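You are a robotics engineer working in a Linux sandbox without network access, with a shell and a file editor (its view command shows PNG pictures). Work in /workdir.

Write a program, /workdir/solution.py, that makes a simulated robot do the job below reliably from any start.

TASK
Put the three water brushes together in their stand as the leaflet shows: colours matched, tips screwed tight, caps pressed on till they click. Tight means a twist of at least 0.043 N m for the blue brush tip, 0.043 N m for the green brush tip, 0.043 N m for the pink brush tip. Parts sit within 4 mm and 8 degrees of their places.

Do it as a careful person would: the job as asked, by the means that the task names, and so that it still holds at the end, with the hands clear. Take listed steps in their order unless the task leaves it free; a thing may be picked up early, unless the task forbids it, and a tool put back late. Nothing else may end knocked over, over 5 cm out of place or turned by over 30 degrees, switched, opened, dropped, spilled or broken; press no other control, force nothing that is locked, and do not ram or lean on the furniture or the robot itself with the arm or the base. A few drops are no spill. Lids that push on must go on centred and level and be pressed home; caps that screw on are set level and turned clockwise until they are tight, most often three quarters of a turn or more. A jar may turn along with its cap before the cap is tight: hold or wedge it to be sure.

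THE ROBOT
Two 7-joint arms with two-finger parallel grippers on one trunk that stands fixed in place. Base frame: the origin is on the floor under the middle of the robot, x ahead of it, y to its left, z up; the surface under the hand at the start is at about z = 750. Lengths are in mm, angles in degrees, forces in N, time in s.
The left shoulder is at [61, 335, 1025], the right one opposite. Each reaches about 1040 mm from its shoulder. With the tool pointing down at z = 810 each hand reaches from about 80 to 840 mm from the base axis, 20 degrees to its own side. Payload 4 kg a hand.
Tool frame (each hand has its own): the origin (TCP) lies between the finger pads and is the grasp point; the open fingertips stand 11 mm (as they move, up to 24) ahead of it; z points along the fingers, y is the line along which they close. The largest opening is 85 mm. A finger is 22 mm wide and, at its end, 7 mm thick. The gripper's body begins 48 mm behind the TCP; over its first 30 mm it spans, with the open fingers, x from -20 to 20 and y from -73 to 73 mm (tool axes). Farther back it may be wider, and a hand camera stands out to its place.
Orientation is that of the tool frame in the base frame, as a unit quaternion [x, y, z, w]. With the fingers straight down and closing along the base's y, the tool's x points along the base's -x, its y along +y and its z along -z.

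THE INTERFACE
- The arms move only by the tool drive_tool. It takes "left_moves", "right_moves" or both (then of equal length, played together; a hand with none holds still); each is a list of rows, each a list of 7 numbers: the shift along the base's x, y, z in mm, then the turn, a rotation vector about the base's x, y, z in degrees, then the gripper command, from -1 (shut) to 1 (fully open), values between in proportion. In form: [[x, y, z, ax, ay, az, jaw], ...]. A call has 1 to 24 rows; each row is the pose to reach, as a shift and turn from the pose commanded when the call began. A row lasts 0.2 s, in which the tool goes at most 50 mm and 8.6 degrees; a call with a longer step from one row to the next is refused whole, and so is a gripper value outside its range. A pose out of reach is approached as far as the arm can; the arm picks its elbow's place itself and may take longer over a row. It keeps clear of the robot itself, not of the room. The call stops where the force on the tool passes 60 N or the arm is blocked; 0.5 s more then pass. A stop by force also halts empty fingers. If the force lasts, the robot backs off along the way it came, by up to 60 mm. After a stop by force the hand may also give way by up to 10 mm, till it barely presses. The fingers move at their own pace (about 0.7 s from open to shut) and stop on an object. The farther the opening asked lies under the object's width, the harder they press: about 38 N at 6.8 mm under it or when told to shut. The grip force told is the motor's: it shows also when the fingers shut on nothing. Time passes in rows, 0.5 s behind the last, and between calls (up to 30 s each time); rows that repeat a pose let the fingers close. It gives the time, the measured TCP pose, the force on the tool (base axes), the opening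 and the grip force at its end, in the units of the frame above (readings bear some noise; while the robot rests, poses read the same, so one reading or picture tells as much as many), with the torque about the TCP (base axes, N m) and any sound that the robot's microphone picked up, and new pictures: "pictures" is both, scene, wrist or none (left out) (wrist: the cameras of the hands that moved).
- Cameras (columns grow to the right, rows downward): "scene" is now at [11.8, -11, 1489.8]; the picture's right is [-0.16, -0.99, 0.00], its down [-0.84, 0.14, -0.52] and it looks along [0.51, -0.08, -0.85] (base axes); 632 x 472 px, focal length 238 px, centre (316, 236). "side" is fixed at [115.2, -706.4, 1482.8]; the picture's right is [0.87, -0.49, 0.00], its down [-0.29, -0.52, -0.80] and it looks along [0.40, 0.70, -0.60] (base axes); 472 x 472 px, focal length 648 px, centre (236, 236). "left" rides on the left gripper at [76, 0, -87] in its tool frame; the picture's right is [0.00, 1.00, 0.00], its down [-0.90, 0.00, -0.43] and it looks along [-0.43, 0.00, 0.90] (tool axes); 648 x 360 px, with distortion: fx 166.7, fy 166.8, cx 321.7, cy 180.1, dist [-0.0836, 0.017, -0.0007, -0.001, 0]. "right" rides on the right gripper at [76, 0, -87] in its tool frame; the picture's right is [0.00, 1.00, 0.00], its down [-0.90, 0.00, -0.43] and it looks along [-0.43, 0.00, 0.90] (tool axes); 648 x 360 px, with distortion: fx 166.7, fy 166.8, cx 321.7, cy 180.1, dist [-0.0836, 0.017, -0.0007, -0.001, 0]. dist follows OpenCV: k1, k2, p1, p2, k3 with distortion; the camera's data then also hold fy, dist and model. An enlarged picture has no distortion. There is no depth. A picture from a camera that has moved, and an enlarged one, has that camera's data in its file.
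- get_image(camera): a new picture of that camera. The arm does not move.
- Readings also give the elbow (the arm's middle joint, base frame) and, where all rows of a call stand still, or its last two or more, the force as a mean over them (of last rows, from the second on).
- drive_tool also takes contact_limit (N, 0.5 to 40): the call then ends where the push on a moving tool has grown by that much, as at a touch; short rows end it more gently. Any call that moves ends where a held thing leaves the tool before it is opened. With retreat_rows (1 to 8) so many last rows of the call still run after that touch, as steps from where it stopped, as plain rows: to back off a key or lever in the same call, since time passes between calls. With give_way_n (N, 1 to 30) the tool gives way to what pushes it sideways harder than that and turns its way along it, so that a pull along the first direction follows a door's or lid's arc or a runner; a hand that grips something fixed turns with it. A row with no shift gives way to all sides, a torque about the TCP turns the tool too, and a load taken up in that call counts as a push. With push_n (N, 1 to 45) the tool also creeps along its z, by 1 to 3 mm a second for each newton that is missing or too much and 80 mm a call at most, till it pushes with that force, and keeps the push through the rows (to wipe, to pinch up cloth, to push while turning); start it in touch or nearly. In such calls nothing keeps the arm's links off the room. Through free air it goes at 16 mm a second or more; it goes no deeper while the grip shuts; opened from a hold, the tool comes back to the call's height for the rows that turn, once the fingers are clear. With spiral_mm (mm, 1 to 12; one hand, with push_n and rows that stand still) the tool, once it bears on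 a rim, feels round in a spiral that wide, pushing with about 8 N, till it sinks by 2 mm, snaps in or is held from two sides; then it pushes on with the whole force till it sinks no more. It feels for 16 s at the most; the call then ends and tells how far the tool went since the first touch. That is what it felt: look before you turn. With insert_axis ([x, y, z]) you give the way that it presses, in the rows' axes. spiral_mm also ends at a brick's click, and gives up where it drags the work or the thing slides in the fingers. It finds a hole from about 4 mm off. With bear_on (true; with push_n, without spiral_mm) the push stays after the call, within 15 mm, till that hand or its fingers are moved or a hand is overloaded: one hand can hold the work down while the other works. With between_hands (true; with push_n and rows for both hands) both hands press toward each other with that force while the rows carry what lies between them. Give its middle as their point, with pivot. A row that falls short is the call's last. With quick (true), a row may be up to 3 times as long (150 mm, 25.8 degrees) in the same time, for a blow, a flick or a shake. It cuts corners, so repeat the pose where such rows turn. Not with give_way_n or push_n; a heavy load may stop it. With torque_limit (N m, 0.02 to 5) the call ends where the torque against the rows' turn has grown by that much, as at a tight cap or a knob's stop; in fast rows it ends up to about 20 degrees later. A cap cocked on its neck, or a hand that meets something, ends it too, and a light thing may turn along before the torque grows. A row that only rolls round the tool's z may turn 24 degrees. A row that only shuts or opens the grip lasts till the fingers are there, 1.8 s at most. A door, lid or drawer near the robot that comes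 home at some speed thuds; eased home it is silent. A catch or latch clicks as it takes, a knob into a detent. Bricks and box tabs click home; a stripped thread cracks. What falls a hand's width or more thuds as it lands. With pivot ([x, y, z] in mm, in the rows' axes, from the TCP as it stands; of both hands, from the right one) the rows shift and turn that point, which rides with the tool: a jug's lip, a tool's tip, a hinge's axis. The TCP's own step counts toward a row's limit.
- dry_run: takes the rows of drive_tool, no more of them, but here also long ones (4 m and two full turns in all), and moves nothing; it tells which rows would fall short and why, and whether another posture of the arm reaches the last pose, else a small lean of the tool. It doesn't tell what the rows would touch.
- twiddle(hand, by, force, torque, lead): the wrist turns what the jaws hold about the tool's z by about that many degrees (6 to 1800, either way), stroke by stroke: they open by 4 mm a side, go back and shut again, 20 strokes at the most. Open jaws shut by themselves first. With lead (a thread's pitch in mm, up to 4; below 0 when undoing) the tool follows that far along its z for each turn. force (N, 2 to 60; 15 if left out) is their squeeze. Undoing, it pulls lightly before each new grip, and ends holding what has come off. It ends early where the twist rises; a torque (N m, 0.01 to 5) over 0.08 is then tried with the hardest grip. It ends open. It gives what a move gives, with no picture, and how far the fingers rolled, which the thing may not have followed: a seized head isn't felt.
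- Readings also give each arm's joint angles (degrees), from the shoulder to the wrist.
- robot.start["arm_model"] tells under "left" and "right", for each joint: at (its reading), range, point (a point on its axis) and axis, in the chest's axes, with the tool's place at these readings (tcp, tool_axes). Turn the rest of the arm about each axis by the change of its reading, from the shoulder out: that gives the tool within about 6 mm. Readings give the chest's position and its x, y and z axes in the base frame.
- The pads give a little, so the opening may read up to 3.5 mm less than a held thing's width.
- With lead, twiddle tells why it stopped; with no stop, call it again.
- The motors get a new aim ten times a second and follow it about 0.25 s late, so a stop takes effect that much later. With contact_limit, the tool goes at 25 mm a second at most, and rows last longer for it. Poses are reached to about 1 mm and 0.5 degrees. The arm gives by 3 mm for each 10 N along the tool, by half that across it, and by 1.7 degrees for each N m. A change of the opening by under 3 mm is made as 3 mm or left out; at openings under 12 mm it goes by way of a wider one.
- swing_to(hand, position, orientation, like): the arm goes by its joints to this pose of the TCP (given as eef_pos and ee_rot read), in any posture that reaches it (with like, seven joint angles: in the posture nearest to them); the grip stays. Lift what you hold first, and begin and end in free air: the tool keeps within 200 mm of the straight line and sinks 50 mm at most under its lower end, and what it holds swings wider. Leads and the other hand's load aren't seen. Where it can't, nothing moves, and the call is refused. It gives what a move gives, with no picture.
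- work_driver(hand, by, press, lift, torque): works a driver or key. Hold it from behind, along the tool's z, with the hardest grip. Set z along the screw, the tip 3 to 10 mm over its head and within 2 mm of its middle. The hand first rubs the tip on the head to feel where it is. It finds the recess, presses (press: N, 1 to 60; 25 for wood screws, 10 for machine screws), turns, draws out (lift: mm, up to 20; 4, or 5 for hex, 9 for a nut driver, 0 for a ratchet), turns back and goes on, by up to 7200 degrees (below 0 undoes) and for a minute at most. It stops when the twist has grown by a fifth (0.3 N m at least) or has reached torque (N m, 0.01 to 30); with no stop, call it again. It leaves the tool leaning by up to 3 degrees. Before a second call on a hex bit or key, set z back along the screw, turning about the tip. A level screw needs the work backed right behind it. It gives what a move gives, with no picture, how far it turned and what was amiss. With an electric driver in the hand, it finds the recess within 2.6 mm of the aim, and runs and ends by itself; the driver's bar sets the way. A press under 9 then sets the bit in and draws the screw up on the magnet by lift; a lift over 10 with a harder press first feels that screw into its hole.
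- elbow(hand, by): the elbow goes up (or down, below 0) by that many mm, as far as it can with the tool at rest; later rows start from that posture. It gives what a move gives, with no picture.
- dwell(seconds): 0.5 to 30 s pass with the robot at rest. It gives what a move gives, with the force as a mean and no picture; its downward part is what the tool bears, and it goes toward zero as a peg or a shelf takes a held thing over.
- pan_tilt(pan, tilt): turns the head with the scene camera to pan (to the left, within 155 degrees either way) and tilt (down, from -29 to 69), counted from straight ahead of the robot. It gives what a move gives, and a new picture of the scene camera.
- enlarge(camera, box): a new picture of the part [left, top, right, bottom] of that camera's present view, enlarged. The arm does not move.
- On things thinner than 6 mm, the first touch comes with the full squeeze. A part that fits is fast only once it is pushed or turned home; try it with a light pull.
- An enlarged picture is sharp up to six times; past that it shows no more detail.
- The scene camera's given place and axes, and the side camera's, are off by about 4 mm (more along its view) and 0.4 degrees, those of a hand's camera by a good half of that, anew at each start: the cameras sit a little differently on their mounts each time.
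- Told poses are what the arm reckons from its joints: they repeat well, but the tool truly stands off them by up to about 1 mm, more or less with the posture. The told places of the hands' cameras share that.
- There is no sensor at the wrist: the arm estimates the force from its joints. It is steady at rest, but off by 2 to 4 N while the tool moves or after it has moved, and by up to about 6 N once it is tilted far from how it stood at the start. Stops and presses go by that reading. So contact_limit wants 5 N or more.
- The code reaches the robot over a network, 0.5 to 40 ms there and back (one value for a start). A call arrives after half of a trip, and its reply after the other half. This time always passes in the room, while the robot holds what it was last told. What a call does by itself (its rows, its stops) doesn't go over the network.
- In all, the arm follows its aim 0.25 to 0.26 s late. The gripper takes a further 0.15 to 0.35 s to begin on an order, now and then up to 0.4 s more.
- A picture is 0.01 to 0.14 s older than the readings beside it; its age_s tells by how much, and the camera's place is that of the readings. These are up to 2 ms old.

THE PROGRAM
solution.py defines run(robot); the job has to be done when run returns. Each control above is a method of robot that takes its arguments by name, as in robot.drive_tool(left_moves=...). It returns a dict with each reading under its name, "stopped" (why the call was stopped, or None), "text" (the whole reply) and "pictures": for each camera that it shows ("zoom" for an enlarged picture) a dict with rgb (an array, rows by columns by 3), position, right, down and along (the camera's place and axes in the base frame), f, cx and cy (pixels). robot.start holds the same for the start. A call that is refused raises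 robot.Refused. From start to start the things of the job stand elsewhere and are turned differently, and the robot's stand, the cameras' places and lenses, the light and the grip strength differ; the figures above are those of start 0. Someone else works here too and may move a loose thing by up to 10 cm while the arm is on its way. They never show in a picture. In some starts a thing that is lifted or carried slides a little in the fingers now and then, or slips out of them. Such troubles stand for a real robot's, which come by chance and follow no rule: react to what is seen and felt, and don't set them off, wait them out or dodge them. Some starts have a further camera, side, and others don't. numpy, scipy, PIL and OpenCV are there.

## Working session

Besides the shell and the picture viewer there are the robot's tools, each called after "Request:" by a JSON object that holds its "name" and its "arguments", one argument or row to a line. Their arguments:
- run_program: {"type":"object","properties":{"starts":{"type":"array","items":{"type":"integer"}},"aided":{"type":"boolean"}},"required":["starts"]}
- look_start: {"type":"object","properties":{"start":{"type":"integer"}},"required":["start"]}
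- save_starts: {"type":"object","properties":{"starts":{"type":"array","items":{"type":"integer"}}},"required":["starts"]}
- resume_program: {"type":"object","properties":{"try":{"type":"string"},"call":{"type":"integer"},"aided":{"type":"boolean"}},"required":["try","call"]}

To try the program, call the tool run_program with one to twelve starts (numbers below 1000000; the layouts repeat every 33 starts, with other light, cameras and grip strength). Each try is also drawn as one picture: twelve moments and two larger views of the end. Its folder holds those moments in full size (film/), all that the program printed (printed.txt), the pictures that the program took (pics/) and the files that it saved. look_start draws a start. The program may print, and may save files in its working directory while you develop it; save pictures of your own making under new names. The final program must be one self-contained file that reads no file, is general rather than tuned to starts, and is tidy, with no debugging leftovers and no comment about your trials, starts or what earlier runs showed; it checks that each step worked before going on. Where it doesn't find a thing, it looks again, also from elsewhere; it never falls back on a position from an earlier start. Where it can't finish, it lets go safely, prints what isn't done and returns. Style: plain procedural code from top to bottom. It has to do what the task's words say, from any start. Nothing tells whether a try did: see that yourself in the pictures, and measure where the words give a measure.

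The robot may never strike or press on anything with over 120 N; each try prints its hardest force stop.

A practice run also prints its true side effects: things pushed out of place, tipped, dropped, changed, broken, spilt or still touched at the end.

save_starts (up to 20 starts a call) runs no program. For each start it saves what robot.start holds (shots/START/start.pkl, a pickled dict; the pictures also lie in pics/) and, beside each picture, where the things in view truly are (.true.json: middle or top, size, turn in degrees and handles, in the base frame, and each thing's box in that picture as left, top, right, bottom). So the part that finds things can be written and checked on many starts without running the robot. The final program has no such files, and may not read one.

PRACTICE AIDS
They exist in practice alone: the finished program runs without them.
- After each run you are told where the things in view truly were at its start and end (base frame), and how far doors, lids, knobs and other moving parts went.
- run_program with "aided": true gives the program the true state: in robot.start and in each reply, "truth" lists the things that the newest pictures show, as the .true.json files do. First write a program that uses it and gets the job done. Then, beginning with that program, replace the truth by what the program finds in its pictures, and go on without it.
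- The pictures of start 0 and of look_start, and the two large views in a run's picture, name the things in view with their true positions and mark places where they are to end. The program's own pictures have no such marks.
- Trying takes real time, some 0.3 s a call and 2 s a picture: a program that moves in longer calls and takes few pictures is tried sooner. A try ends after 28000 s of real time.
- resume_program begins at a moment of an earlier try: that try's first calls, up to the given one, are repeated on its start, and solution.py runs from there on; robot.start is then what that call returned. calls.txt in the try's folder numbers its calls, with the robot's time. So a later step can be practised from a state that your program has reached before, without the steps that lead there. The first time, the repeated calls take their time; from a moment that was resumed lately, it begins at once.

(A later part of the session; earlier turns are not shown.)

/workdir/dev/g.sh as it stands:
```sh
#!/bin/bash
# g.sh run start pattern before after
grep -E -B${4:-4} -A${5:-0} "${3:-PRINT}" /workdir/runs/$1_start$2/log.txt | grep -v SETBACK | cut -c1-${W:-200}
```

Request:
{"name": "run_program", "arguments": {
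  "starts": [41,42,43,45,47,48,49,50,51,52,77,79],
  "aided": true
}}

```text
start 41: the program ran to its end; ended at 935 s after 465 calls; force stops 0; side effects: none; picture: runs/034_start41/film.png
truly, at the start (base frame, mm): water brush stand middle [470.0, 200.0, 780.0], turned -90.0 degrees; blue brush barrel middle [345.0, 195.0, 770.0], turned 89.0 degrees; green brush barrel middle [395.0, 195.0, 770.0], turned 89.0 degrees; pink brush barrel middle [295.0, 195.0, 770.0], turned 89.0 degrees; blue brush tip middle [428.0, 333.0, 769.0], turned -9.0 degrees; water brush cap middle [551.0, 105.0, 771.0], turned 150.0 degrees; green brush tip middle [377.0, 390.0, 768.0], turned -103.0 degrees; water brush cap middle [355.0, 117.0, 771.0], turned -89.0 degrees; pink brush tip middle [472.0, 443.0, 755.0], turned 136.0 degrees; water brush cap middle [258.0, 235.0, 771.0], turned 16.0 degrees; water brush drawing board middle [515.0, 200.0, 762.0], turned -90.0 degrees
truly, at the end (base frame, mm): water brush stand middle [470.0, 200.0, 780.0], turned -90.0 degrees; blue brush barrel middle [470.0, 265.0, 818.0], turned -91.0 degrees; green brush barrel middle [470.0, 200.0, 818.0], turned -91.0 degrees; pink brush barrel middle [470.0, 135.0, 818.0], turned 89.0 degrees; blue brush tip middle [470.0, 265.0, 879.0], turned 91.0 degrees; water brush cap middle [470.0, 200.0, 884.0], turned 16.0 degrees; green brush tip middle [470.0, 200.0, 881.0], turned -82.0 degrees; water brush cap middle [470.0, 265.0, 884.0], turned 7.0 degrees; pink brush tip middle [470.0, 135.0, 883.0], turned -79.0 degrees; water brush cap middle [470.0, 135.0, 884.0], turned 164.0 degrees
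The tip of the green brush: the fingers have no room at the green tip.
All three brushes are together.
robot time 935, cpu 70, calls 465

start 42: the program ran to its end; ended at 910 s after 449 calls; force stops 0; side effects: none; picture: runs/034_start42/film.png
truly, at the start (base frame, mm): water brush stand middle [488.0, 88.0, 780.0], turned -70.0 degrees; blue brush barrel middle [345.0, 95.0, 770.0], turned 90.0 degrees; green brush barrel middle [395.0, 95.0, 770.0], turned 90.0 degrees; pink brush barrel middle [295.0, 95.0, 770.0], turned 90.0 degrees; blue brush tip middle [541.0, 230.0, 769.0], turned 20.0 degrees; water brush cap middle [339.0, 21.0, 771.0], turned 36.0 degrees; green brush tip middle [327.0, -24.0, 768.0], turned 150.0 degrees; water brush cap middle [425.0, 234.0, 771.0], turned 128.0 degrees; pink brush tip middle [305.0, 249.0, 768.0], turned -47.0 degrees; water brush cap middle [345.0, -129.0, 771.0], turned 129.0 degrees; water brush drawing board middle [515.0, 100.0, 762.0], turned -90.0 degrees; leaflet middle [672.0, 100.0, 895.0], turned -90.0 degrees
truly, at the end (base frame, mm): water brush stand middle [488.0, 88.0, 780.0], turned -70.0 degrees; blue brush barrel middle [466.0, 149.0, 818.0], turned 18.0 degrees; green brush barrel middle [488.0, 88.0, 818.0], turned 107.0 degrees; pink brush barrel middle [510.0, 27.0, 818.0], turned 106.0 degrees; blue brush tip middle [466.0, 149.0, 879.0], turned 84.0 degrees; water brush cap middle [466.0, 149.0, 884.0], turned -24.0 degrees; green brush tip middle [488.0, 88.0, 881.0], turned -88.0 degrees; water brush cap middle [488.0, 88.0, 884.0], turned -24.0 degrees; pink brush tip middle [510.0, 27.0, 883.0], turned -101.0 degrees; water brush cap middle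 [510.0, 27.0, 884.0], turned -161.0 degrees
All three brushes are together.
robot time 910, cpu 57, calls 448

start 43: the program ran to its end; ended at 978 s after 493 calls; force stops 0; side effects: none; picture: runs/034_start43/film.png
truly, at the start (base frame, mm): water brush stand middle [545.0, 180.0, 780.0], turned -99.0 degrees; blue brush barrel middle [395.0, 146.0, 770.0], turned 91.0 degrees; green brush barrel middle [445.0, 146.0, 770.0], turned 91.0 degrees; pink brush barrel middle [345.0, 146.0, 770.0], turned 91.0 degrees; blue brush tip middle [339.0, 384.0, 769.0], turned -13.0 degrees; water brush cap middle [513.0, -139.0, 759.0], turned -97.0 degrees; green brush tip middle [459.0, 304.0, 767.0], turned 160.0 degrees; water brush cap middle [574.0, -22.0, 771.0], turned 52.0 degrees; pink brush tip middle [586.0, 361.0, 767.0], turned 139.0 degrees; water brush cap middle [309.0, 150.0, 771.0], turned 45.0 degrees; water brush drawing board middle [565.0, 150.0, 762.0], turned -90.0 degrees; leaflet middle [722.0, 150.0, 895.0], turned -90.0 degrees
truly, at the end (base frame, mm): water brush stand middle [545.0, 180.0, 780.0], turned -99.0 degrees; blue brush barrel middle [555.0, 245.0, 818.0], turned -102.0 degrees; green brush barrel middle [545.0, 181.0, 818.0], turned -99.0 degrees; pink brush barrel middle [534.0, 116.0, 818.0], turned 80.0 degrees; blue brush tip middle [555.0, 245.0, 879.0], turned 110.0 degrees; water brush cap middle [555.0, 245.0, 884.0], turned 57.0 degrees; green brush tip middle [545.0, 181.0, 881.0], turned -49.0 degrees; water brush cap middle [545.0, 181.0, 884.0], turned 65.0 degrees; pink brush tip middle [534.0, 116.0, 883.0], turned -39.0 degrees; water brush cap middle [534.0, 116.0,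 884.0], turned -81.0 degrees
The cap of the blue brush: the left arm was stopped on its way: stopped (left hand): the held thing left the tool; the commanded pose is now the measured one.
All three brushes are together.
robot time 978, cpu 73, calls 493

start 45: the program ran to its end; ended at 1101 s after 579 calls; force stops 0; side effects: none; picture: runs/034_start45/film.png
truly, at the start (base frame, mm): water brush stand middle [470.0, 0.0, 780.0], turned -90.0 degrees; blue brush barrel middle [345.0, -4.0, 770.0], turned 89.0 degrees; green brush barrel middle [395.0, -4.0, 770.0], turned 89.0 degrees; pink brush barrel middle [295.0, -4.0, 770.0], turned 89.0 degrees; blue brush tip middle [361.0, 137.0, 769.0], turned 97.0 degrees; water brush cap middle [312.0, -170.0, 771.0], turned 61.0 degrees; green brush tip middle [276.0, -89.0, 767.0], turned 119.0 degrees; water brush cap middle [473.0, -153.0, 771.0], turned 132.0 degrees; pink brush tip middle [537.0, 242.0, 755.0], turned 50.0 degrees; water brush cap middle [267.0, -207.0, 771.0], turned -96.0 degrees; water brush drawing board middle [515.0, 0.0, 762.0], turned -90.0 degrees; leaflet middle [672.0, 0.0, 895.0], turned -90.0 degrees
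truly, at the end (base frame, mm): water brush stand middle [470.0, 0.0, 780.0], turned -90.0 degrees; blue brush barrel middle [470.0, 66.0, 818.0], turned -91.0 degrees; green brush barrel middle [470.0, 0.0, 818.0], turned 89.0 degrees; pink brush barrel middle [470.0, -65.0, 818.0], turned 89.0 degrees; blue brush tip middle [470.0, 65.0, 879.0], turned 76.0 degrees; water brush cap middle [470.0, 65.0, 884.0], turned 108.0 degrees; green brush tip middle [470.0, 0.0, 881.0], turned -78.0 degrees; water brush cap middle [470.0, 0.0, 884.0], turned 104.0 degrees; pink brush tip middle [470.0, -65.0, 883.0], turned 88.0 degrees; water brush cap middle [470.0, -65.0, 884.0], turned 134.0 degrees
The barrel of the pink brush: the pink barrel has moved.
The barrel of the pink brush: the pink barrel is not where it was seen.
The tip of the pink brush: the fingers missed the pink tip.
The tip of the pink brush: the fingers missed the pink tip.
The cap of the blue brush: the cap does not go into its place.
The cap of the blue brush: the cap is not where it was seen.
All three brushes are together.
robot time 1101, cpu 91, calls 573

start 47: the program ran to its end; ended at 957 s after 459 calls; force stops 0; side effects: none; picture: runs/034_start47/film.png
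truly, at the start (base frame, mm): water brush stand middle [420.0, 50.0, 780.0], turned -90.0 degrees; blue brush barrel middle [295.0, 46.0, 770.0], turned 89.0 degrees; green brush barrel middle [345.0, 46.0, 770.0], turned 89.0 degrees; pink brush barrel middle [245.0, 46.0, 770.0], turned 89.0 degrees; blue brush tip middle [212.0, 106.0, 769.0], turned 51.0 degrees; water brush cap middle [227.0, -161.0, 771.0], turned -18.0 degrees; green brush tip middle [293.0, -56.0, 767.0], turned -160.0 degrees; water brush cap middle [455.0, -91.0, 771.0], turned 55.0 degrees; pink brush tip middle [343.0, -29.0, 767.0], turned 104.0 degrees; water brush cap middle [482.0, 11.0, 771.0], turned -16.0 degrees; leaflet middle [622.0, 50.0, 895.0], turned -90.0 degrees; water brush drawing board middle [465.0, 50.0, 762.0], turned -90.0 degrees
truly, at the end (base frame, mm): water brush stand middle [420.0, 50.0, 780.0], turned -90.0 degrees; blue brush barrel middle [420.0, 115.0, 818.0], turned -91.0 degrees; green brush barrel middle [420.0, 50.0, 818.0], turned 90.0 degrees; pink brush barrel middle [420.0, -15.0, 818.0], turned -2.0 degrees; blue brush tip middle [420.0, 115.0, 879.0], turned 75.0 degrees; water brush cap middle [420.0, -15.0, 884.0], turned 135.0 degrees; green brush tip middle [420.0, 50.0, 881.0], turned 133.0 degrees; water brush cap middle [420.0, 115.0, 884.0], turned 73.0 degrees; pink brush tip middle [420.0, -15.0, 883.0], turned -32.0 degrees; water brush cap middle [420.0, 50.0, 884.0], turned 84.0 degrees
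All three brushes are together.
robot time 957, cpu 64, calls 458

start 48: the program ran to its end; ended at 1065 s after 546 calls; force stops 0; side effects: none; picture: runs/034_start48/film.png
truly, at the start (base frame, mm): water brush stand middle [614.0, -7.0, 780.0], turned 93.0 degrees; blue brush barrel middle [445.0, -4.0, 770.0], turned 92.0 degrees; green brush barrel middle [495.0, -4.0, 770.0], turned 92.0 degrees; pink brush barrel middle [395.0, -4.0, 770.0], turned 92.0 degrees; blue brush tip middle [367.0, 209.0, 769.0], turned -75.0 degrees; water brush cap middle [376.0, -264.0, 759.0], turned 38.0 degrees; green brush tip middle [572.0, 259.0, 756.0], turned 104.0 degrees; water brush cap middle [668.0, -244.0, 759.0], turned -91.0 degrees; pink brush tip middle [574.0, 139.0, 767.0], turned -92.0 degrees; water brush cap middle [588.0, -225.0, 771.0], turned -54.0 degrees; water brush drawing board middle [615.0, 0.0, 762.0], turned -90.0 degrees; leaflet middle [772.0, 0.0, 895.0], turned -90.0 degrees
truly, at the end (base frame, mm): water brush stand middle [614.0, -7.0, 780.0], turned 93.0 degrees; blue brush barrel middle [617.0, -72.0, 818.0], turned 0.0 degrees; green brush barrel middle [614.0, -7.0, 818.0], turned -89.0 degrees; pink brush barrel middle [611.0, 58.0, 818.0], turned -88.0 degrees; blue brush tip middle [617.0, -72.0, 879.0], turned -92.0 degrees; water brush cap middle [611.0, 58.0, 884.0], turned 12.0 degrees; green brush tip middle [614.0, -7.0, 881.0], turned -104.0 degrees; water brush cap middle [617.0, -72.0, 884.0], turned -141.0 degrees; pink brush tip middle [611.0, 58.0, 883.0], turned 61.0 degrees; water brush cap middle [614.0, -7.0, 884.0], turned -170.0 degrees
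The barrel of the blue brush: the right arm was stopped on its way: stopped (right hand): the held thing left the tool; the commanded pose is now the measured one.
The tip of the pink brush: the left hand did not get where it should: stopped in row 3 (left hand): the held thing left the tool; the commanded pose is now the measured one.
The cap of the pink brush: the right arm was stopped on its way: stopped (right hand): the held thing left the tool; the commanded pose is now the measured one.
All three brushes are together.
robot time 1066, cpu 86, calls 546

start 49: the program ran to its end; ended at 1546 s after 955 calls; force stops 0; side effects: none; picture: runs/034_start49/film.png
truly, at the start (base frame, mm): water brush stand middle [470.0, 150.0, 780.0], turned -90.0 degrees; blue brush barrel middle [345.0, 146.0, 770.0], turned 89.0 degrees; green brush barrel middle [395.0, 146.0, 770.0], turned 89.0 degrees; pink brush barrel middle [295.0, 146.0, 770.0], turned 89.0 degrees; blue brush tip middle [383.0, 262.0, 769.0], turned -9.0 degrees; water brush cap middle [438.0, 12.0, 771.0], turned -78.0 degrees; green brush tip middle [405.0, 307.0, 767.0], turned 150.0 degrees; water brush cap middle [372.0, 26.0, 771.0], turned -31.0 degrees; pink brush tip middle [448.0, 297.0, 767.0], turned -90.0 degrees; water brush cap middle [513.0, 19.0, 771.0], turned 59.0 degrees; leaflet middle [672.0, 150.0, 895.0], turned -90.0 degrees; water brush drawing board middle [515.0, 150.0, 762.0], turned -90.0 degrees
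truly, at the end (base frame, mm): water brush stand middle [471.0, 151.0, 780.0], turned -90.0 degrees; blue brush barrel middle [471.0, 216.0, 818.0], turned -90.0 degrees; green brush barrel middle [471.0, 151.0, 818.0], turned -90.0 degrees; pink brush barrel middle [471.0, 86.0, 818.0], turned 0.0 degrees; blue brush tip middle [471.0, 216.0, 879.0], turned 93.0 degrees; water brush cap middle [471.0, 216.0, 884.0], turned -31.0 degrees; green brush tip middle [471.0, 151.0, 881.0], turned 71.0 degrees; water brush cap middle [471.0, 86.0, 884.0], turned -150.0 degrees; pink brush tip middle [471.0, 86.0, 883.0], turned -78.0 degrees; water brush cap middle [471.0, 151.0, 884.0], turned 56.0 degrees
The barrel of the pink brush: the pink barrel does not go into its place.
The barrel of the pink brush: the pink barrel does not go into its place.
The barrel of the pink brush: the pink barrel does not go into its place.
The barrel of the pink brush: the pink barrel does not go into its place.
The barrel of the pink brush: the pink barrel does not go into its place.
The barrel of the pink brush: the pink barrel does not go into its place.
The barrel of the pink brush: the right arm was stopped on its way: stopped (right hand): the held thing left the tool; the commanded pose is now the measured one.
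All three brushes are together.
robot time 1546, cpu 143, calls 955

start 50: the program ran to its end; ended at 926 s after 436 calls; force stops 0; side effects: none; picture: runs/034_start50/film.png
truly, at the start (base frame, mm): water brush stand middle [470.0, 50.0, 780.0], turned -90.0 degrees; blue brush barrel middle [345.0, 45.0, 770.0], turned 89.0 degrees; green brush barrel middle [395.0, 45.0, 770.0], turned 89.0 degrees; pink brush barrel middle [295.0, 45.0, 770.0], turned 89.0 degrees; blue brush tip middle [298.0, 278.0, 769.0], turned -151.0 degrees; water brush cap middle [343.0, 182.0, 771.0], turned -55.0 degrees; green brush tip middle [294.0, 150.0, 767.0], turned 115.0 degrees; water brush cap middle [487.0, -160.0, 771.0], turned -32.0 degrees; pink brush tip middle [507.0, 246.0, 767.0], turned 179.0 degrees; water brush cap middle [521.0, -206.0, 759.0], turned -84.0 degrees; leaflet middle [672.0, 50.0, 895.0], turned -90.0 degrees; water brush drawing board middle [515.0, 50.0, 762.0], turned -90.0 degrees
truly, at the end (base frame, mm): water brush stand middle [470.0, 50.0, 780.0], turned -90.0 degrees; blue brush barrel middle [470.0, 115.0, 818.0], turned -92.0 degrees; green brush barrel middle [470.0, 50.0, 818.0], turned -92.0 degrees; pink brush barrel middle [470.0, -15.0, 818.0], turned 90.0 degrees; blue brush tip middle [470.0, 115.0, 879.0], turned 130.0 degrees; water brush cap middle [470.0, 50.0, 884.0], turned -158.0 degrees; green brush tip middle [470.0, 50.0, 881.0], turned 171.0 degrees; water brush cap middle [470.0, 115.0, 884.0], turned -19.0 degrees; pink brush tip middle [470.0, -15.0, 883.0], turned 58.0 degrees; water brush cap middle [470.0, -15.0, 884.0], turned -51.0 degrees
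All three brushes are together.
robot time 926, cpu 55, calls 436

start 51: the program ran to its end; ended at 908 s after 459 calls; force stops 0; side effects: none; picture: runs/034_start51/film.png
truly, at the start (base frame, mm): water brush stand middle [520.0, 50.0, 780.0], turned -90.0 degrees; blue brush barrel middle [395.0, 46.0, 770.0], turned 89.0 degrees; green brush barrel middle [445.0, 46.0, 770.0], turned 89.0 degrees; pink brush barrel middle [345.0, 46.0, 770.0], turned 89.0 degrees; blue brush tip middle [431.0, 292.0, 761.0], turned 127.0 degrees; water brush cap middle [452.0, -116.0, 771.0], turned 57.0 degrees; green brush tip middle [596.0, 212.0, 767.0], turned -31.0 degrees; water brush cap middle [583.0, 47.0, 771.0], turned 143.0 degrees; pink brush tip middle [461.0, 204.0, 767.0], turned -157.0 degrees; water brush cap middle [547.0, -135.0, 771.0], turned -108.0 degrees; leaflet middle [722.0, 50.0, 895.0], turned -90.0 degrees; water brush drawing board middle [565.0, 50.0, 762.0], turned -90.0 degrees
truly, at the end (base frame, mm): water brush stand middle [520.0, 50.0, 780.0], turned -90.0 degrees; blue brush barrel middle [520.0, 115.0, 818.0], turned -94.0 degrees; green brush barrel middle [520.0, 50.0, 818.0], turned -91.0 degrees; pink brush barrel middle [520.0, -15.0, 818.0], turned 88.0 degrees; blue brush tip middle [520.0, 115.0, 879.0], turned 95.0 degrees; water brush cap middle [520.0, 115.0, 884.0], turned 65.0 degrees; green brush tip middle [520.0, 50.0, 881.0], turned 38.0 degrees; water brush cap middle [520.0, 50.0, 884.0], turned 104.0 degrees; pink brush tip middle [520.0, -15.0, 883.0], turned -54.0 degrees; water brush cap middle [520.0, -15.0, 884.0], turned -165.0 degrees
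The tip of the pink brush: the left hand did not get where it should: stopped in row 3 (left hand): the held thing left the tool; the commanded pose is now the measured one.
All three brushes are together.
robot time 908, cpu 62, calls 459

start 52: the program ran to its end; ended at 902 s after 438 calls; force stops 0; side effects: none; picture: runs/034_start52/film.png
truly, at the start (base frame, mm): water brush stand middle [476.0, -66.0, 780.0], turned 172.0 degrees; blue brush barrel middle [445.0, 46.0, 770.0], turned 84.0 degrees; green brush barrel middle [495.0, 46.0, 770.0], turned 84.0 degrees; pink brush barrel middle [395.0, 46.0, 770.0], turned 84.0 degrees; blue brush tip middle [534.0, 326.0, 756.0], turned -70.0 degrees; water brush cap middle [440.0, -219.0, 759.0], turned 91.0 degrees; green brush tip middle [495.0, 208.0, 767.0], turned 160.0 degrees; water brush cap middle [466.0, -160.0, 771.0], turned -150.0 degrees; pink brush tip middle [537.0, 261.0, 767.0], turned -9.0 degrees; water brush cap middle [639.0, -209.0, 759.0], turned 68.0 degrees; water brush drawing board middle [615.0, 50.0, 762.0], turned -90.0 degrees; leaflet middle [772.0, 50.0, 895.0], turned -90.0 degrees
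truly, at the end (base frame, mm): water brush stand middle [476.0, -66.0, 780.0], turned 172.0 degrees; blue brush barrel middle [540.0, -75.0, 818.0], turned -100.0 degrees; green brush barrel middle [476.0, -66.0, 818.0], turned -99.0 degrees; pink brush barrel middle [412.0, -57.0, 818.0], turned -101.0 degrees; blue brush tip middle [540.0, -75.0, 879.0], turned 63.0 degrees; water brush cap middle [540.0, -75.0, 884.0], turned 138.0 degrees; green brush tip middle [476.0, -66.0, 881.0], turned 49.0 degrees; water brush cap middle [476.0, -66.0, 884.0], turned -26.0 degrees; pink brush tip middle [412.0, -57.0, 883.0], turned 83.0 degrees; water brush cap middle [412.0, -57.0, 884.0], turned -130.0 degrees
All three brushes are together.
robot time 902, cpu 59, calls 438

start 77: the program ran to its end; ended at 1126 s after 644 calls; force stops 0; side effects: none; picture: runs/034_start77/film.png
truly, at the start (base frame, mm): water brush stand middle [704.0, 50.0, 780.0], turned -50.0 degrees; blue brush barrel middle [601.0, -42.0, 770.0], turned 135.0 degrees; green brush barrel middle [636.0, -7.0, 770.0], turned 135.0 degrees; pink brush barrel middle [565.0, -77.0, 770.0], turned 135.0 degrees; blue brush tip middle [745.0, 105.0, 769.0], turned -36.0 degrees; water brush cap middle [828.0, -41.0, 771.0], turned -27.0 degrees; green brush tip middle [373.0, 36.0, 755.0], turned -114.0 degrees; water brush cap middle [713.0, -59.0, 771.0], turned 178.0 degrees; pink brush tip middle [434.0, 17.0, 768.0], turned 131.0 degrees; water brush cap middle [517.0, 35.0, 771.0], turned -149.0 degrees; leaflet middle [829.0, 192.0, 895.0], turned -45.0 degrees; water brush drawing board middle [718.0, 81.0, 762.0], turned -45.0 degrees
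truly, at the end (base frame, mm): water brush stand middle [701.0, 48.0, 780.0], turned -51.0 degrees; blue brush barrel middle [661.0, 99.0, 818.0], turned 38.0 degrees; green brush barrel middle [701.0, 48.0, 818.0], turned 38.0 degrees; pink brush barrel middle [742.0, -3.0, 818.0], turned 35.0 degrees; blue brush tip middle [661.0, 99.0, 879.0], turned -63.0 degrees; water brush cap middle [661.0, 99.0, 884.0], turned 71.0 degrees; green brush tip middle [701.0, 48.0, 881.0], turned -124.0 degrees; water brush cap middle [701.0, 48.0, 884.0], turned 139.0 degrees; pink brush tip middle [742.0, -3.0, 883.0], turned -100.0 degrees; water brush cap middle [742.0, -3.0, 884.0], turned 174.0 degrees
The tip of the green brush: the fingers missed the green tip.
All three brushes are together.
robot time 1126, cpu 80, calls 643

start 79: the program ran to its end; ended at 974 s after 501 calls; force stops 0; side effects: none; picture: runs/034_start79/film.png
truly, at the start (base frame, mm): water brush stand middle [436.0, 7.0, 780.0], turned 100.0 degrees; blue brush barrel middle [295.0, -4.0, 770.0], turned 90.0 degrees; green brush barrel middle [345.0, -4.0, 770.0], turned 90.0 degrees; pink brush barrel middle [245.0, -4.0, 770.0], turned 90.0 degrees; blue brush tip middle [491.0, 243.0, 756.0], turned 172.0 degrees; water brush cap middle [272.0, -110.0, 771.0], turned 146.0 degrees; green brush tip middle [298.0, 66.0, 768.0], turned -180.0 degrees; water brush cap middle [468.0, -231.0, 771.0], turned -155.0 degrees; pink brush tip middle [350.0, -97.0, 768.0], turned 85.0 degrees; water brush cap middle [462.0, -167.0, 771.0], turned -155.0 degrees; water brush drawing board middle [465.0, 0.0, 762.0], turned -90.0 degrees; leaflet middle [622.0, 0.0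, 895.0], turned -90.0 degrees
truly, at the end (base frame, mm): water brush stand middle [436.0, 7.0, 780.0], turned 100.0 degrees; blue brush barrel middle [447.0, -57.0, 818.0], turned 9.0 degrees; green brush barrel middle [437.0, 7.0, 818.0], turned 99.0 degrees; pink brush barrel middle [425.0, 71.0, 818.0], turned -81.0 degrees; blue brush tip middle [447.0, -57.0, 879.0], turned 55.0 degrees; water brush cap middle [447.0, -57.0, 884.0], turned -112.0 degrees; green brush tip middle [437.0, 7.0, 881.0], turned -35.0 degrees; water brush cap middle [425.0, 71.0, 884.0], turned -33.0 degrees; pink brush tip middle [425.0, 71.0, 883.0], turned -32.0 degrees; water brush cap middle [437.0, 7.0, 884.0], turned -160.0 degrees
All three brushes are together.
robot time 974, cpu 68, calls 501
```

```bash
cd /workdir; grep -n "" runs/034_start49/log.txt | sed -n 20,75p | cut -c1-230
```

```text
20:  74.0 c54   taken green barrel w 16.1 f 15.7 [-52.4   0.   42.2] [ 9.4 -0.  -3.4]
21:  83.5 c61    watch m 0.77 0.60 off [-54.7  32.1  65.5] grip [-52.    0.3  42.8] [ 9.4  0.  -3.5] err[ 0.2 -1.2  0. ] tilt 0/1 | tgt err[-1.1 -0.5 -1. ] tilt 0/0 scene [-2.9  0.8 -0.6] [112, 68, 92, 261]
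22:  86.4 c65    watch m 0.77 0.57 off [-1.3  0.8 36.1] grip [-53.1   0.9  43.2] [ 9.4  0.  -3.5] err[-0.5 -1.   0.5] tilt 0/0 | tgt err[-0.4 -0.6 -1.2] tilt 0/0 scene [-1.9  1.  -1.4] [108, 50, 88, 257]
23:  87.7 c67      drive_tool  stopped in row 13 (left hand): touch  [470.6, 171.6, 833.3] [0.2, 0.9, 1.7] 16.1
24:  91.1 c69    watch m 0.73 0.78 off [-0.7 -0.3  1.4] grip [-53.3   1.2  44.1] [ 9.4 -0.  -3.5] err[-1.  -1.2 -0.5] tilt 0/0 | tgt err[-0.6 -1.  -1.4] tilt 0/0 scene [-2.1  0.6 -1.5] [88, 100, 60, 132]
25:  94.1 c71   set on green
26:  94.1 c73    check green ['0.80'] err[-0.5 -1.5 -1.7] tilt 1/0
27:  94.1 c73   DONE barrel green
28: 100.5 c78   examine blue barrel 0.87 err[-0.2 -0.6 -0.4] tilt 90/90
29: 100.5 c78   plan blue barrel left t30 r0 f1 s60 b6.0 o13 81
30: 106.8 c82    second look blue barrel 0.88 err[-0.7 -0.3 -0.4] tilt 90/90 [-0.5  0.2  0. ]
31: 106.8 c82    revised t30 r0 f1 s60 b6.0 o13
32: 115.4 c88   taken blue barrel w 16.1 f 17.9 [-46.6  -0.   51. ] [ 8.7  0.  -5. ]
33: 124.7 c94    watch m 0.72 0.61 off [-56.1  31.2 120.1] grip [-45.6   0.3  51.3] [ 8.6  0.  -5. ] err[ 0.7 -1.2  1.3] tilt 0/0 | tgt err[-0.   0.4 -1.3] tilt 0/0 scene [-1.7  1.6 -1.5] [115, 107, 99, 231]
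34: 128.8 c98    watch m 0.75 0.62 off [-0.9 -0.1 36.1] grip [-45.9   0.9  52. ] [ 8.6  0.  -5.1] err[-0.5 -1.  -0.3] tilt 0/0 | tgt err[ 0.   0.1 -0.9] tilt 0/0 scene [-1.2  1.6 -1.7] [113, 124, 86, 287]
35: 130.1 c100     drive_tool  stopped in row 13 (left hand): touch  [471.4, 236.5, 834.2] [1.0, -0.5, 4.8] 16.1
36: 133.3 c102   watch m 0.74 0.61 off [-0.4 -0.4  1.2] grip [-45.5   1.3  52.3] [ 8.6 -0.  -5.1] err[ 0.1 -1.3  0. ] tilt 1/0 | tgt err[ 0.1 -0.2 -0.6] tilt 0/0 scene [-1.2  1.3 -1.5] [94, 164, 57, 280]
37: 137.2 c104  set on blue
38: 137.2 c106   check blue ['0.85'] err[ 0.2 -1.  -0.9] tilt 0/0
39: 137.2 c106  DONE barrel blue
40: 141.6 c109  examine pink barrel 0.84 err[-0.1 -1.   0. ] tilt 91/90
41: 141.6 c109  plan pink barrel right t20 r0 f-1 s60 b6.0 o13 128
42: 167.8 c117   second look pink barrel 0.86 err[ 1.1 -0.5  0.1] tilt 91/90 [ 1.2  0.6 -0. ]
43: 167.8 c117   revised t20 r0 f-1 s60 b6.0 o13
44: 176.7 c123  taken pink barrel w 16.1 f 16.7 [54.  -0.  41.9] [-9.4  0.  -3.4]
45: 183.3 c130   watch m 0.76 0.76 off [-33.9  54.8 120. ] grip [53.5 -0.1 41.7] [-9.4  0.  -3.4] err[ 0.4  0.1 -0.6] tilt 0/2 | tgt err[ 1.1  0.3 -1.2] tilt 0/0 scene [-1.5  2.4 -0.7] [115, 89, 65, 4]
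46: 187.4 c134   watch m 0.81 0.70 off [-1.3  0.2 36.6] grip [54.6  0.2 40.4] [-9.5  0.  -3.2] err[ 0.3 -0.4 -0.9] tilt 1/2 | tgt err[ 0.7  0.4 -1. ] tilt 0/0 scene [-1.8  1.5 -0.4] [115, 160, 0, 111]
47: 189.1 c136     drive_tool  stopped in row 5 (right hand): touch  [449.1, 85.6, 860.7] [-1.7, -3.3, -1.7] 16.1
48: 190.5 c138   watch m 0.80 0.64 off [-1.   0.2 29.5] grip [54.4  0.1 39.6] [-9.5  0.  -3.1] err[ 0.  -0.3 -0.9] tilt 1/3 | tgt err[ 0.7  0.5 -0.9] tilt 0/0 scene [-1.5  1.5 -0.6] [107, 158, 0, 109]
49: 191.9 c141   watch m 0.81 0.67 off [-1.   0.  36.9] grip [54.8  0.2 39.1] [-9.5  0.  -3. ] err[-0.4 -0.3 -0.5] tilt 0/4 | tgt err[ 0.8  0.5 -0.9] tilt 0/0 scene [-1.5  1.5 -0.5] [110, 167, 0, 108]
50: 193.6 c143     drive_tool  stopped in row 5 (right hand): touch  [449.5, 85.0, 861.3] [-0.8, -1.6, -1.4] 16.1
51: 195.1 c145   watch m 0.78 0.63 off [-0.4 -0.8 30.7] grip [54.5 -0.1 38.5] [-9.6  0.  -2.8] err[-0.3 -0.1  0.4] tilt 1/4 | tgt err[ 0.7  0.5 -0.9] tilt 0/0 scene [-1.6  1.5 -0.5] [114, 158, 0, 106]
52: 196.5 c148   watch m 0.81 0.66 off [-0.2  0.2 36.7] grip [55.   0.3 38.6] [-9.6  0.  -2.9] err[-0.8 -0.7 -0.9] tilt 1/5 | tgt err[ 1.1  0.2 -1.1] tilt 0/0 scene [-1.4  1.1 -0.5] [111, 163, 0, 106]
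53: 198.1 c150     drive_tool  stopped in row 5 (right hand): touch  [451.3, 84.9, 861.3] [-1.4, -2.4, -0.8] 16.1
54: 199.6 c152   watch m 0.76 0.62 off [ 1.2 -0.7 30.6] grip [54.9 -0.1 38.1] [-9.6  0.  -2.8] err[-0.7 -0.1 -0.8] tilt 1/4 | tgt err[ 0.8  0.5 -0.9] tilt 0/0 scene [-1.5  1.5 -0.7] [114, 156, 0, 106]
55: 201.1 c155   watch m 0.81 0.65 off [-0.2  0.1 36.1] grip [55.4 -0.  38.1] [-9.6  0.  -2.9] err[-0.6 -0.5 -1.2] tilt 0/5 | tgt err[ 0.9  0.5 -0.8] tilt 0/0 scene [-1.6  1.4 -0.3] [114, 164, 0, 105]
56: 202.7 c157     drive_tool  stopped in row 5 (right hand): touch  [447.6, 85.6, 860.0] [-1.3, -3.5, -1.3] 16.1
57: 204.2 c159   watch m 0.80 0.60 off [-2.1  0.3 29.5] grip [54.9 -0.  38.2] [-9.6  0.  -2.9] err[-0.5 -0.3 -1. ] tilt 0/5 | tgt err[ 0.9  0.3 -1. ] tilt 0/0 scene [-1.5  1.4 -0.7] [106, 159, 0, 105]
58: 205.6 c162   watch m 0.81 0.67 off [-0.5 -0.4 37.2] grip [55.   0.1 38.2] [-9.6  0.1 -2.9] err[-1.1 -0.1 -0.2] tilt 0/5 | tgt err[ 1.   0.3 -0.9] tilt 0/0 scene [-1.4  1.3 -0.4] [108, 163, 0, 105]
59: 207.2 c164     drive_tool  stopped in row 6 (right hand): touch  [449.5, 86.9, 860.7] [-1.1, -4.0, 0.5] 16.1
60: 208.9 c166   watch m 0.76 0.63 off [ 0.1  1.4 30.2] grip [54.8 -0.  38.2] [-9.6  0.  -2.9] err[-0.6  0.1 -0.1] tilt 0/5 | tgt err[ 0.8  0.6 -0.8] tilt 0/0 scene [-1.5  1.6 -0.5] [113, 159, 0, 110]
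61: 210.3 c169   watch m 0.82 0.67 off [-0.7 -0.2 36.5] grip [55.5 -0.1 38. ] [-9.6  0.  -2.9] err[-0.6 -0.8 -0.7] tilt 0/4 | tgt err[ 1.2  0.4 -0.8] tilt 0/0 scene [-1.4  1.3 -0.1] [114, 164, 0, 107]
62: 211.9 c171     drive_tool  stopped in row 6 (right hand): touch  [450.6, 84.1, 860.8] [-2.4, -5.7, -0.2] 16.1
63: 213.7 c173   watch m 0.76 0.61 off [ 1.6 -1.6 30.7] grip [54.3 -0.2 38.5] [-9.6  0.1 -2.9] err[-0.1  0.   0.3] tilt 0/5 | tgt err[ 0.8  0.5 -0.8] tilt 0/0 scene [-1.6  1.5 -0.4] [113, 154, 0, 106]
64: 213.7 c173  set_on SETBACK the pink barrel does not go into its place
65: 213.7 c173  PRINT The barrel of the pink brush: the pink barrel does not go into its place.
66: 223.8 c179     drive_tool  stopped in row 18 (right hand): touch  [349.4, 136.5, 794.0] [0.9, -1.3, -0.8] 16.1
67: 230.4 c181  laid aside
68: 244.6 c187  examine pink barrel 0.86 err[ 1.6  0.7 -1. ] tilt 90/90
69: 244.6 c187  plan pink barrel right t20 r0 f-1 s60 b5.0 o13 129
70: 262.6 c195   second look pink barrel 0.88 err[ 1.5 -0.4 -0.6] tilt 90/90 [-0.1 -0.9  0.1]
71: 262.6 c195   revised t20 r0 f-1 s60 b6.0 o13
72: 271.0 c201  taken pink barrel w 16.1 f 18.0 [54.2 -0.  42.1] [-9.4  0.  -3.4]
73: 278.9 c208   watch m 0.75 0.72 off [-34.8  55.3 119.7] grip [54.4  0.1 41.1] [-9.4  0.  -3.3] err[ 0.1 -1.1 -0.2] tilt 1/0 | tgt err[ 0.9  0.5 -1.4] tilt 0/0 scene [-1.9  2.4 -0.8] [115, 87, 65, 3]
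74: 283.0 c212   watch m 0.79 0.67 off [-1.1  0.5 36.5] grip [54.9  0.4 39.9] [-9.5 -0.  -3.1] err[ 0.4 -0.1 -1.2] tilt 1/1 | tgt err[ 0.8  0.5 -1.3] tilt 0/0 scene [-1.8  1.4 -0.5] [112, 162, 0, 110]
75: 284.6 c214     drive_tool  stopped in row 5 (right hand): touch  [449.6, 85.9, 860.1] [-0.4, -3.0, -1.6] 16.1
```

```bash
cd /workdir && W=230 dev/g.sh 034 45 "cap does not go" 28 14
```

```text
 879.8 c409     drive_tool  stopped in row 9 (left hand): touch  [471.4, -0.9, 939.7] [0.5, 2.8, -0.4] 0.0
 882.2 c410     drive_tool 18  snap [472.8, -1.7, 937.8] [-0.7, 3.7, 17.5] 0.0
 885.5 c413   check green ['0.76', '0.00', '0.72'] err[ 0.5 -0.6  2. ] tilt 0/0
 885.5 c413  DONE cap green
 899.8 c420  examine cap 0.68 err[ 0.2 -0.1  0.5] tilt 86/90
 899.8 c420  plan cap right t50 r0 f1 s32 b8.0 o13 96
 911.3 c426   second look cap 0.65 err[-0.8  0.7 -1.3] tilt 88/90 [-0.9  0.6 -0.5]
 911.3 c426   revised t50 r0 f1 s32 b6.0 o13
 920.0 c432  taken cap w 18.7 f 17.7 [-12.9  -0.   44.5] [ 6.4 -0.  -7.7]
 928.7 c439   watch m 0.85 0.77 off [-59.5 -17.6  81.3] grip [-9.6 -0.2 45.6] [ 5.8 -0.  -8.2] err[ 1.6 -2.1  0.1] tilt 5/3 | tgt err[-0.6 -0.1  0.9] tilt 1/0 scene [0. 0. 0.] [123, 61, 0, 0]
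 931.6 c443   watch m 0.86 0.78 off [ 0.4 -0.4 51.3] grip [-9.   0.  45.7] [ 5.7 -0.1 -8.2] err[ 2.5 -2.2  0.2] tilt 1/7 | tgt err[-0.7 -0.1  0.9] tilt 1/0 scene [ 0.5 -0.   0.4] [118, 6, 0, 55]
 933.0 c445     drive_tool  stopped in row 4 (right hand): touch  [455.9, 78.1, 942.1] [0.8, -0.2, 1.7] 18.7
 934.3 c447   watch m 0.85 0.79 off [ 0.2 -0.  43.4] grip [-8.9  0.2 45.4] [ 5.7 -0.2 -8.2] err[ 2.4 -2.8  0.3] tilt 1/7 | tgt err[-0.7 -0.1  0.9] tilt 0/0 scene [ 0.3 -0.1  0.2] [119, 4, 0, 55]
 935.5 c450   watch m 0.86 0.82 off [-0.1 -0.  51.1] grip [-9.1  0.1 45. ] [ 5.7 -0.1 -8.2] err[ 2.  -2.2 -0. ] tilt 0/8 | tgt err[-0.7 -0.1  0.9] tilt 0/0 scene [ 0.5 -0.   0.5] [116, 0, 0, 55]
 936.9 c452     drive_tool  stopped in row 5 (right hand): touch  [456.4, 78.0, 941.8] [1.5, -0.1, -0.3] 18.7
 938.4 c454   watch m 0.84 0.77 off [ 1.2  0.4 43.4] grip [-8.8  0.1 45.1] [ 5.7 -0.1 -8.2] err[ 1.9 -2.   0.3] tilt 1/7 | tgt err[-0.7 -0.1  0.9] tilt 1/0 scene [ 0.5 -0.2  0.4] [116, 7, 0, 54]
 939.5 c457   watch m 0.85 0.82 off [-0.4  0.1 51.6] grip [-8.8  0.2 45. ] [ 5.7 -0.1 -8.2] err[ 1.7 -2.8  0.5] tilt 0/7 | tgt err[-0.7 -0.1  1. ] tilt 0/0 scene [ 0.5 -0.   0.5] [117, 0, 0, 55]
 940.9 c459     drive_tool  stopped in row 9 (right hand): touch  [458.9, 78.0, 931.4] [0.4, -1.0, 1.2] 18.7
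 943.1 c461   watch m 0.83 0.71 off [ 3.5  0.4 32.9] grip [-8.9  0.1 45.1] [ 5.7 -0.1 -8.2] err[ 2.2 -1.8  0.9] tilt 1/7 | tgt err[-0.7 -0.2  1. ] tilt 1/1 scene [-0.2 -0.3 -0.2] [111, 20, 0, 49]
 944.7 c464   watch m 0.86 0.82 off [ 0.7  0.1 51. ] grip [-8.6  0.  45.3] [ 5.6 -0.  -8.3] err[ 2.4 -2.   1. ] tilt 0/8 | tgt err[-0.7 -0.1  1. ] tilt 0/0 scene [ 0.5 -0.   0.4] [111, 0, 0, 55]
 946.1 c466     drive_tool  stopped in row 5 (right hand): touch  [454.8, 78.2, 942.4] [0.0, -0.4, 0.4] 18.7
 947.6 c468   watch m 0.85 0.82 off [-0.5  0.1 43.8] grip [-8.3  0.1 45.4] [ 5.6 -0.1 -8.3] err[ 2.2 -2.8  0.8] tilt 1/8 | tgt err[-0.7 -0.1  1. ] tilt 0/0 scene [ 0.1 -0.2  0.1] [111, 0, 0, 55]
 948.8 c471   watch m 0.86 0.83 off [ 0.4 -0.2 51. ] grip [-8.   0.  45.5] [ 5.5 -0.  -8.3] err[ 2.1 -2.4  0.1] tilt 1/8 | tgt err[-0.7 -0.1  1. ] tilt 1/0 scene [0.5 0.  0.5] [111, 0, 0, 55]
 950.2 c473     drive_tool  stopped in row 8 (right hand): touch  [456.4, 80.0, 931.9] [-1.1, 0.0, 1.5] 18.7
 952.4 c475   watch m 0.86 0.82 off [ 1.   1.9 32.9] grip [-8.   0.2 45.7] [ 5.5 -0.1 -8.3] err[ 2.9 -3.   1. ] tilt 0/8 | tgt err[-1.7 -0.1  1.1] tilt 0/1 scene [-0.4  0.  -0.3] [111, 0, 0, 53]
 953.9 c478   watch m 0.85 0.82 off [ 0.3  0.4 50.9] grip [-7.8  0.  45.8] [ 5.5 -0.1 -8.3] err[ 3.1 -2.9  0. ] tilt 1/9 | tgt err[-0.7 -0.1  1.1] tilt 0/0 scene [ 0.4 -0.1  0.5] [111, 0, 0, 55]
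 955.3 c480     drive_tool  stopped in row 5 (right hand): touch  [456.2, 76.3, 942.2] [1.2, 0.9, 0.8] 18.7
 956.9 c482   watch m 0.85 0.82 off [ 1.  -2.1 43.3] grip [-7.6  0.1 45.9] [ 5.5 -0.1 -8.3] err[ 2.9 -3.   0.4] tilt 0/8 | tgt err[-0.7 -0.1  1.1] tilt 0/0 scene [ 0.4 -0.1  0.4] [111, 0, 0, 55]
 956.9 c482  PRINT The cap of the blue brush: the cap does not go into its place.
 960.8 c485     drive_tool  stopped in row 17 (right hand): touch  [456.2, 76.5, 931.5] [0.5, 1.0, 0.1] 18.7
 971.0 c492  PRINT The cap of the blue brush: the cap is not where it was seen.
 980.1 c499  examine cap 0.66 err[-1.1 -0.  -0.4] tilt 88/90
 980.1 c499  plan cap left t50 r0 f1 s32 b7.0 o13 126
1007.8 c507   second look cap 0.72 err[-0.5  0.8  0.2] tilt 90/90 [0.6 0.8 0.5]
1007.8 c507   revised t50 r0 f1 s32 b7.0 o13
1017.7 c513  taken cap w 18.7 f 18.4 [-13.8  -0.   43.8] [ 6.5 -0.  -7.6]
1026.5 c515  REFUSED swing_to it found no way there; nothing moved [ 54.5  23.8   5.1 118.2  99.2 -23.8  21.4] [ 73.9  17.8  11.5 123.7 137.   13.1  14. ]
1030.0 c517  REFUSED swing_to it found no way there; nothing moved [ 69.1  17.8   5.7 123.7 133.3  14.5  18.5] [ 42.8  14.1  -8.4 118.4  98.1  -1.  -58.2]
1030.0 c517  REFUSED swing_to it found no way there; nothing moved [ 69.1  17.8   5.7 123.7 133.3  14.5  18.5] [ 45.9  14.5  -6.4 118.9 102.    0.4 -51. ]
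1030.0 c517  REFUSED swing_to it found no way there; nothing moved [ 69.1  17.8   5.7 123.7 133.3  14.5  18.5] [ 49.   14.8  -4.4 119.5 105.9   1.8 -43.8]
```

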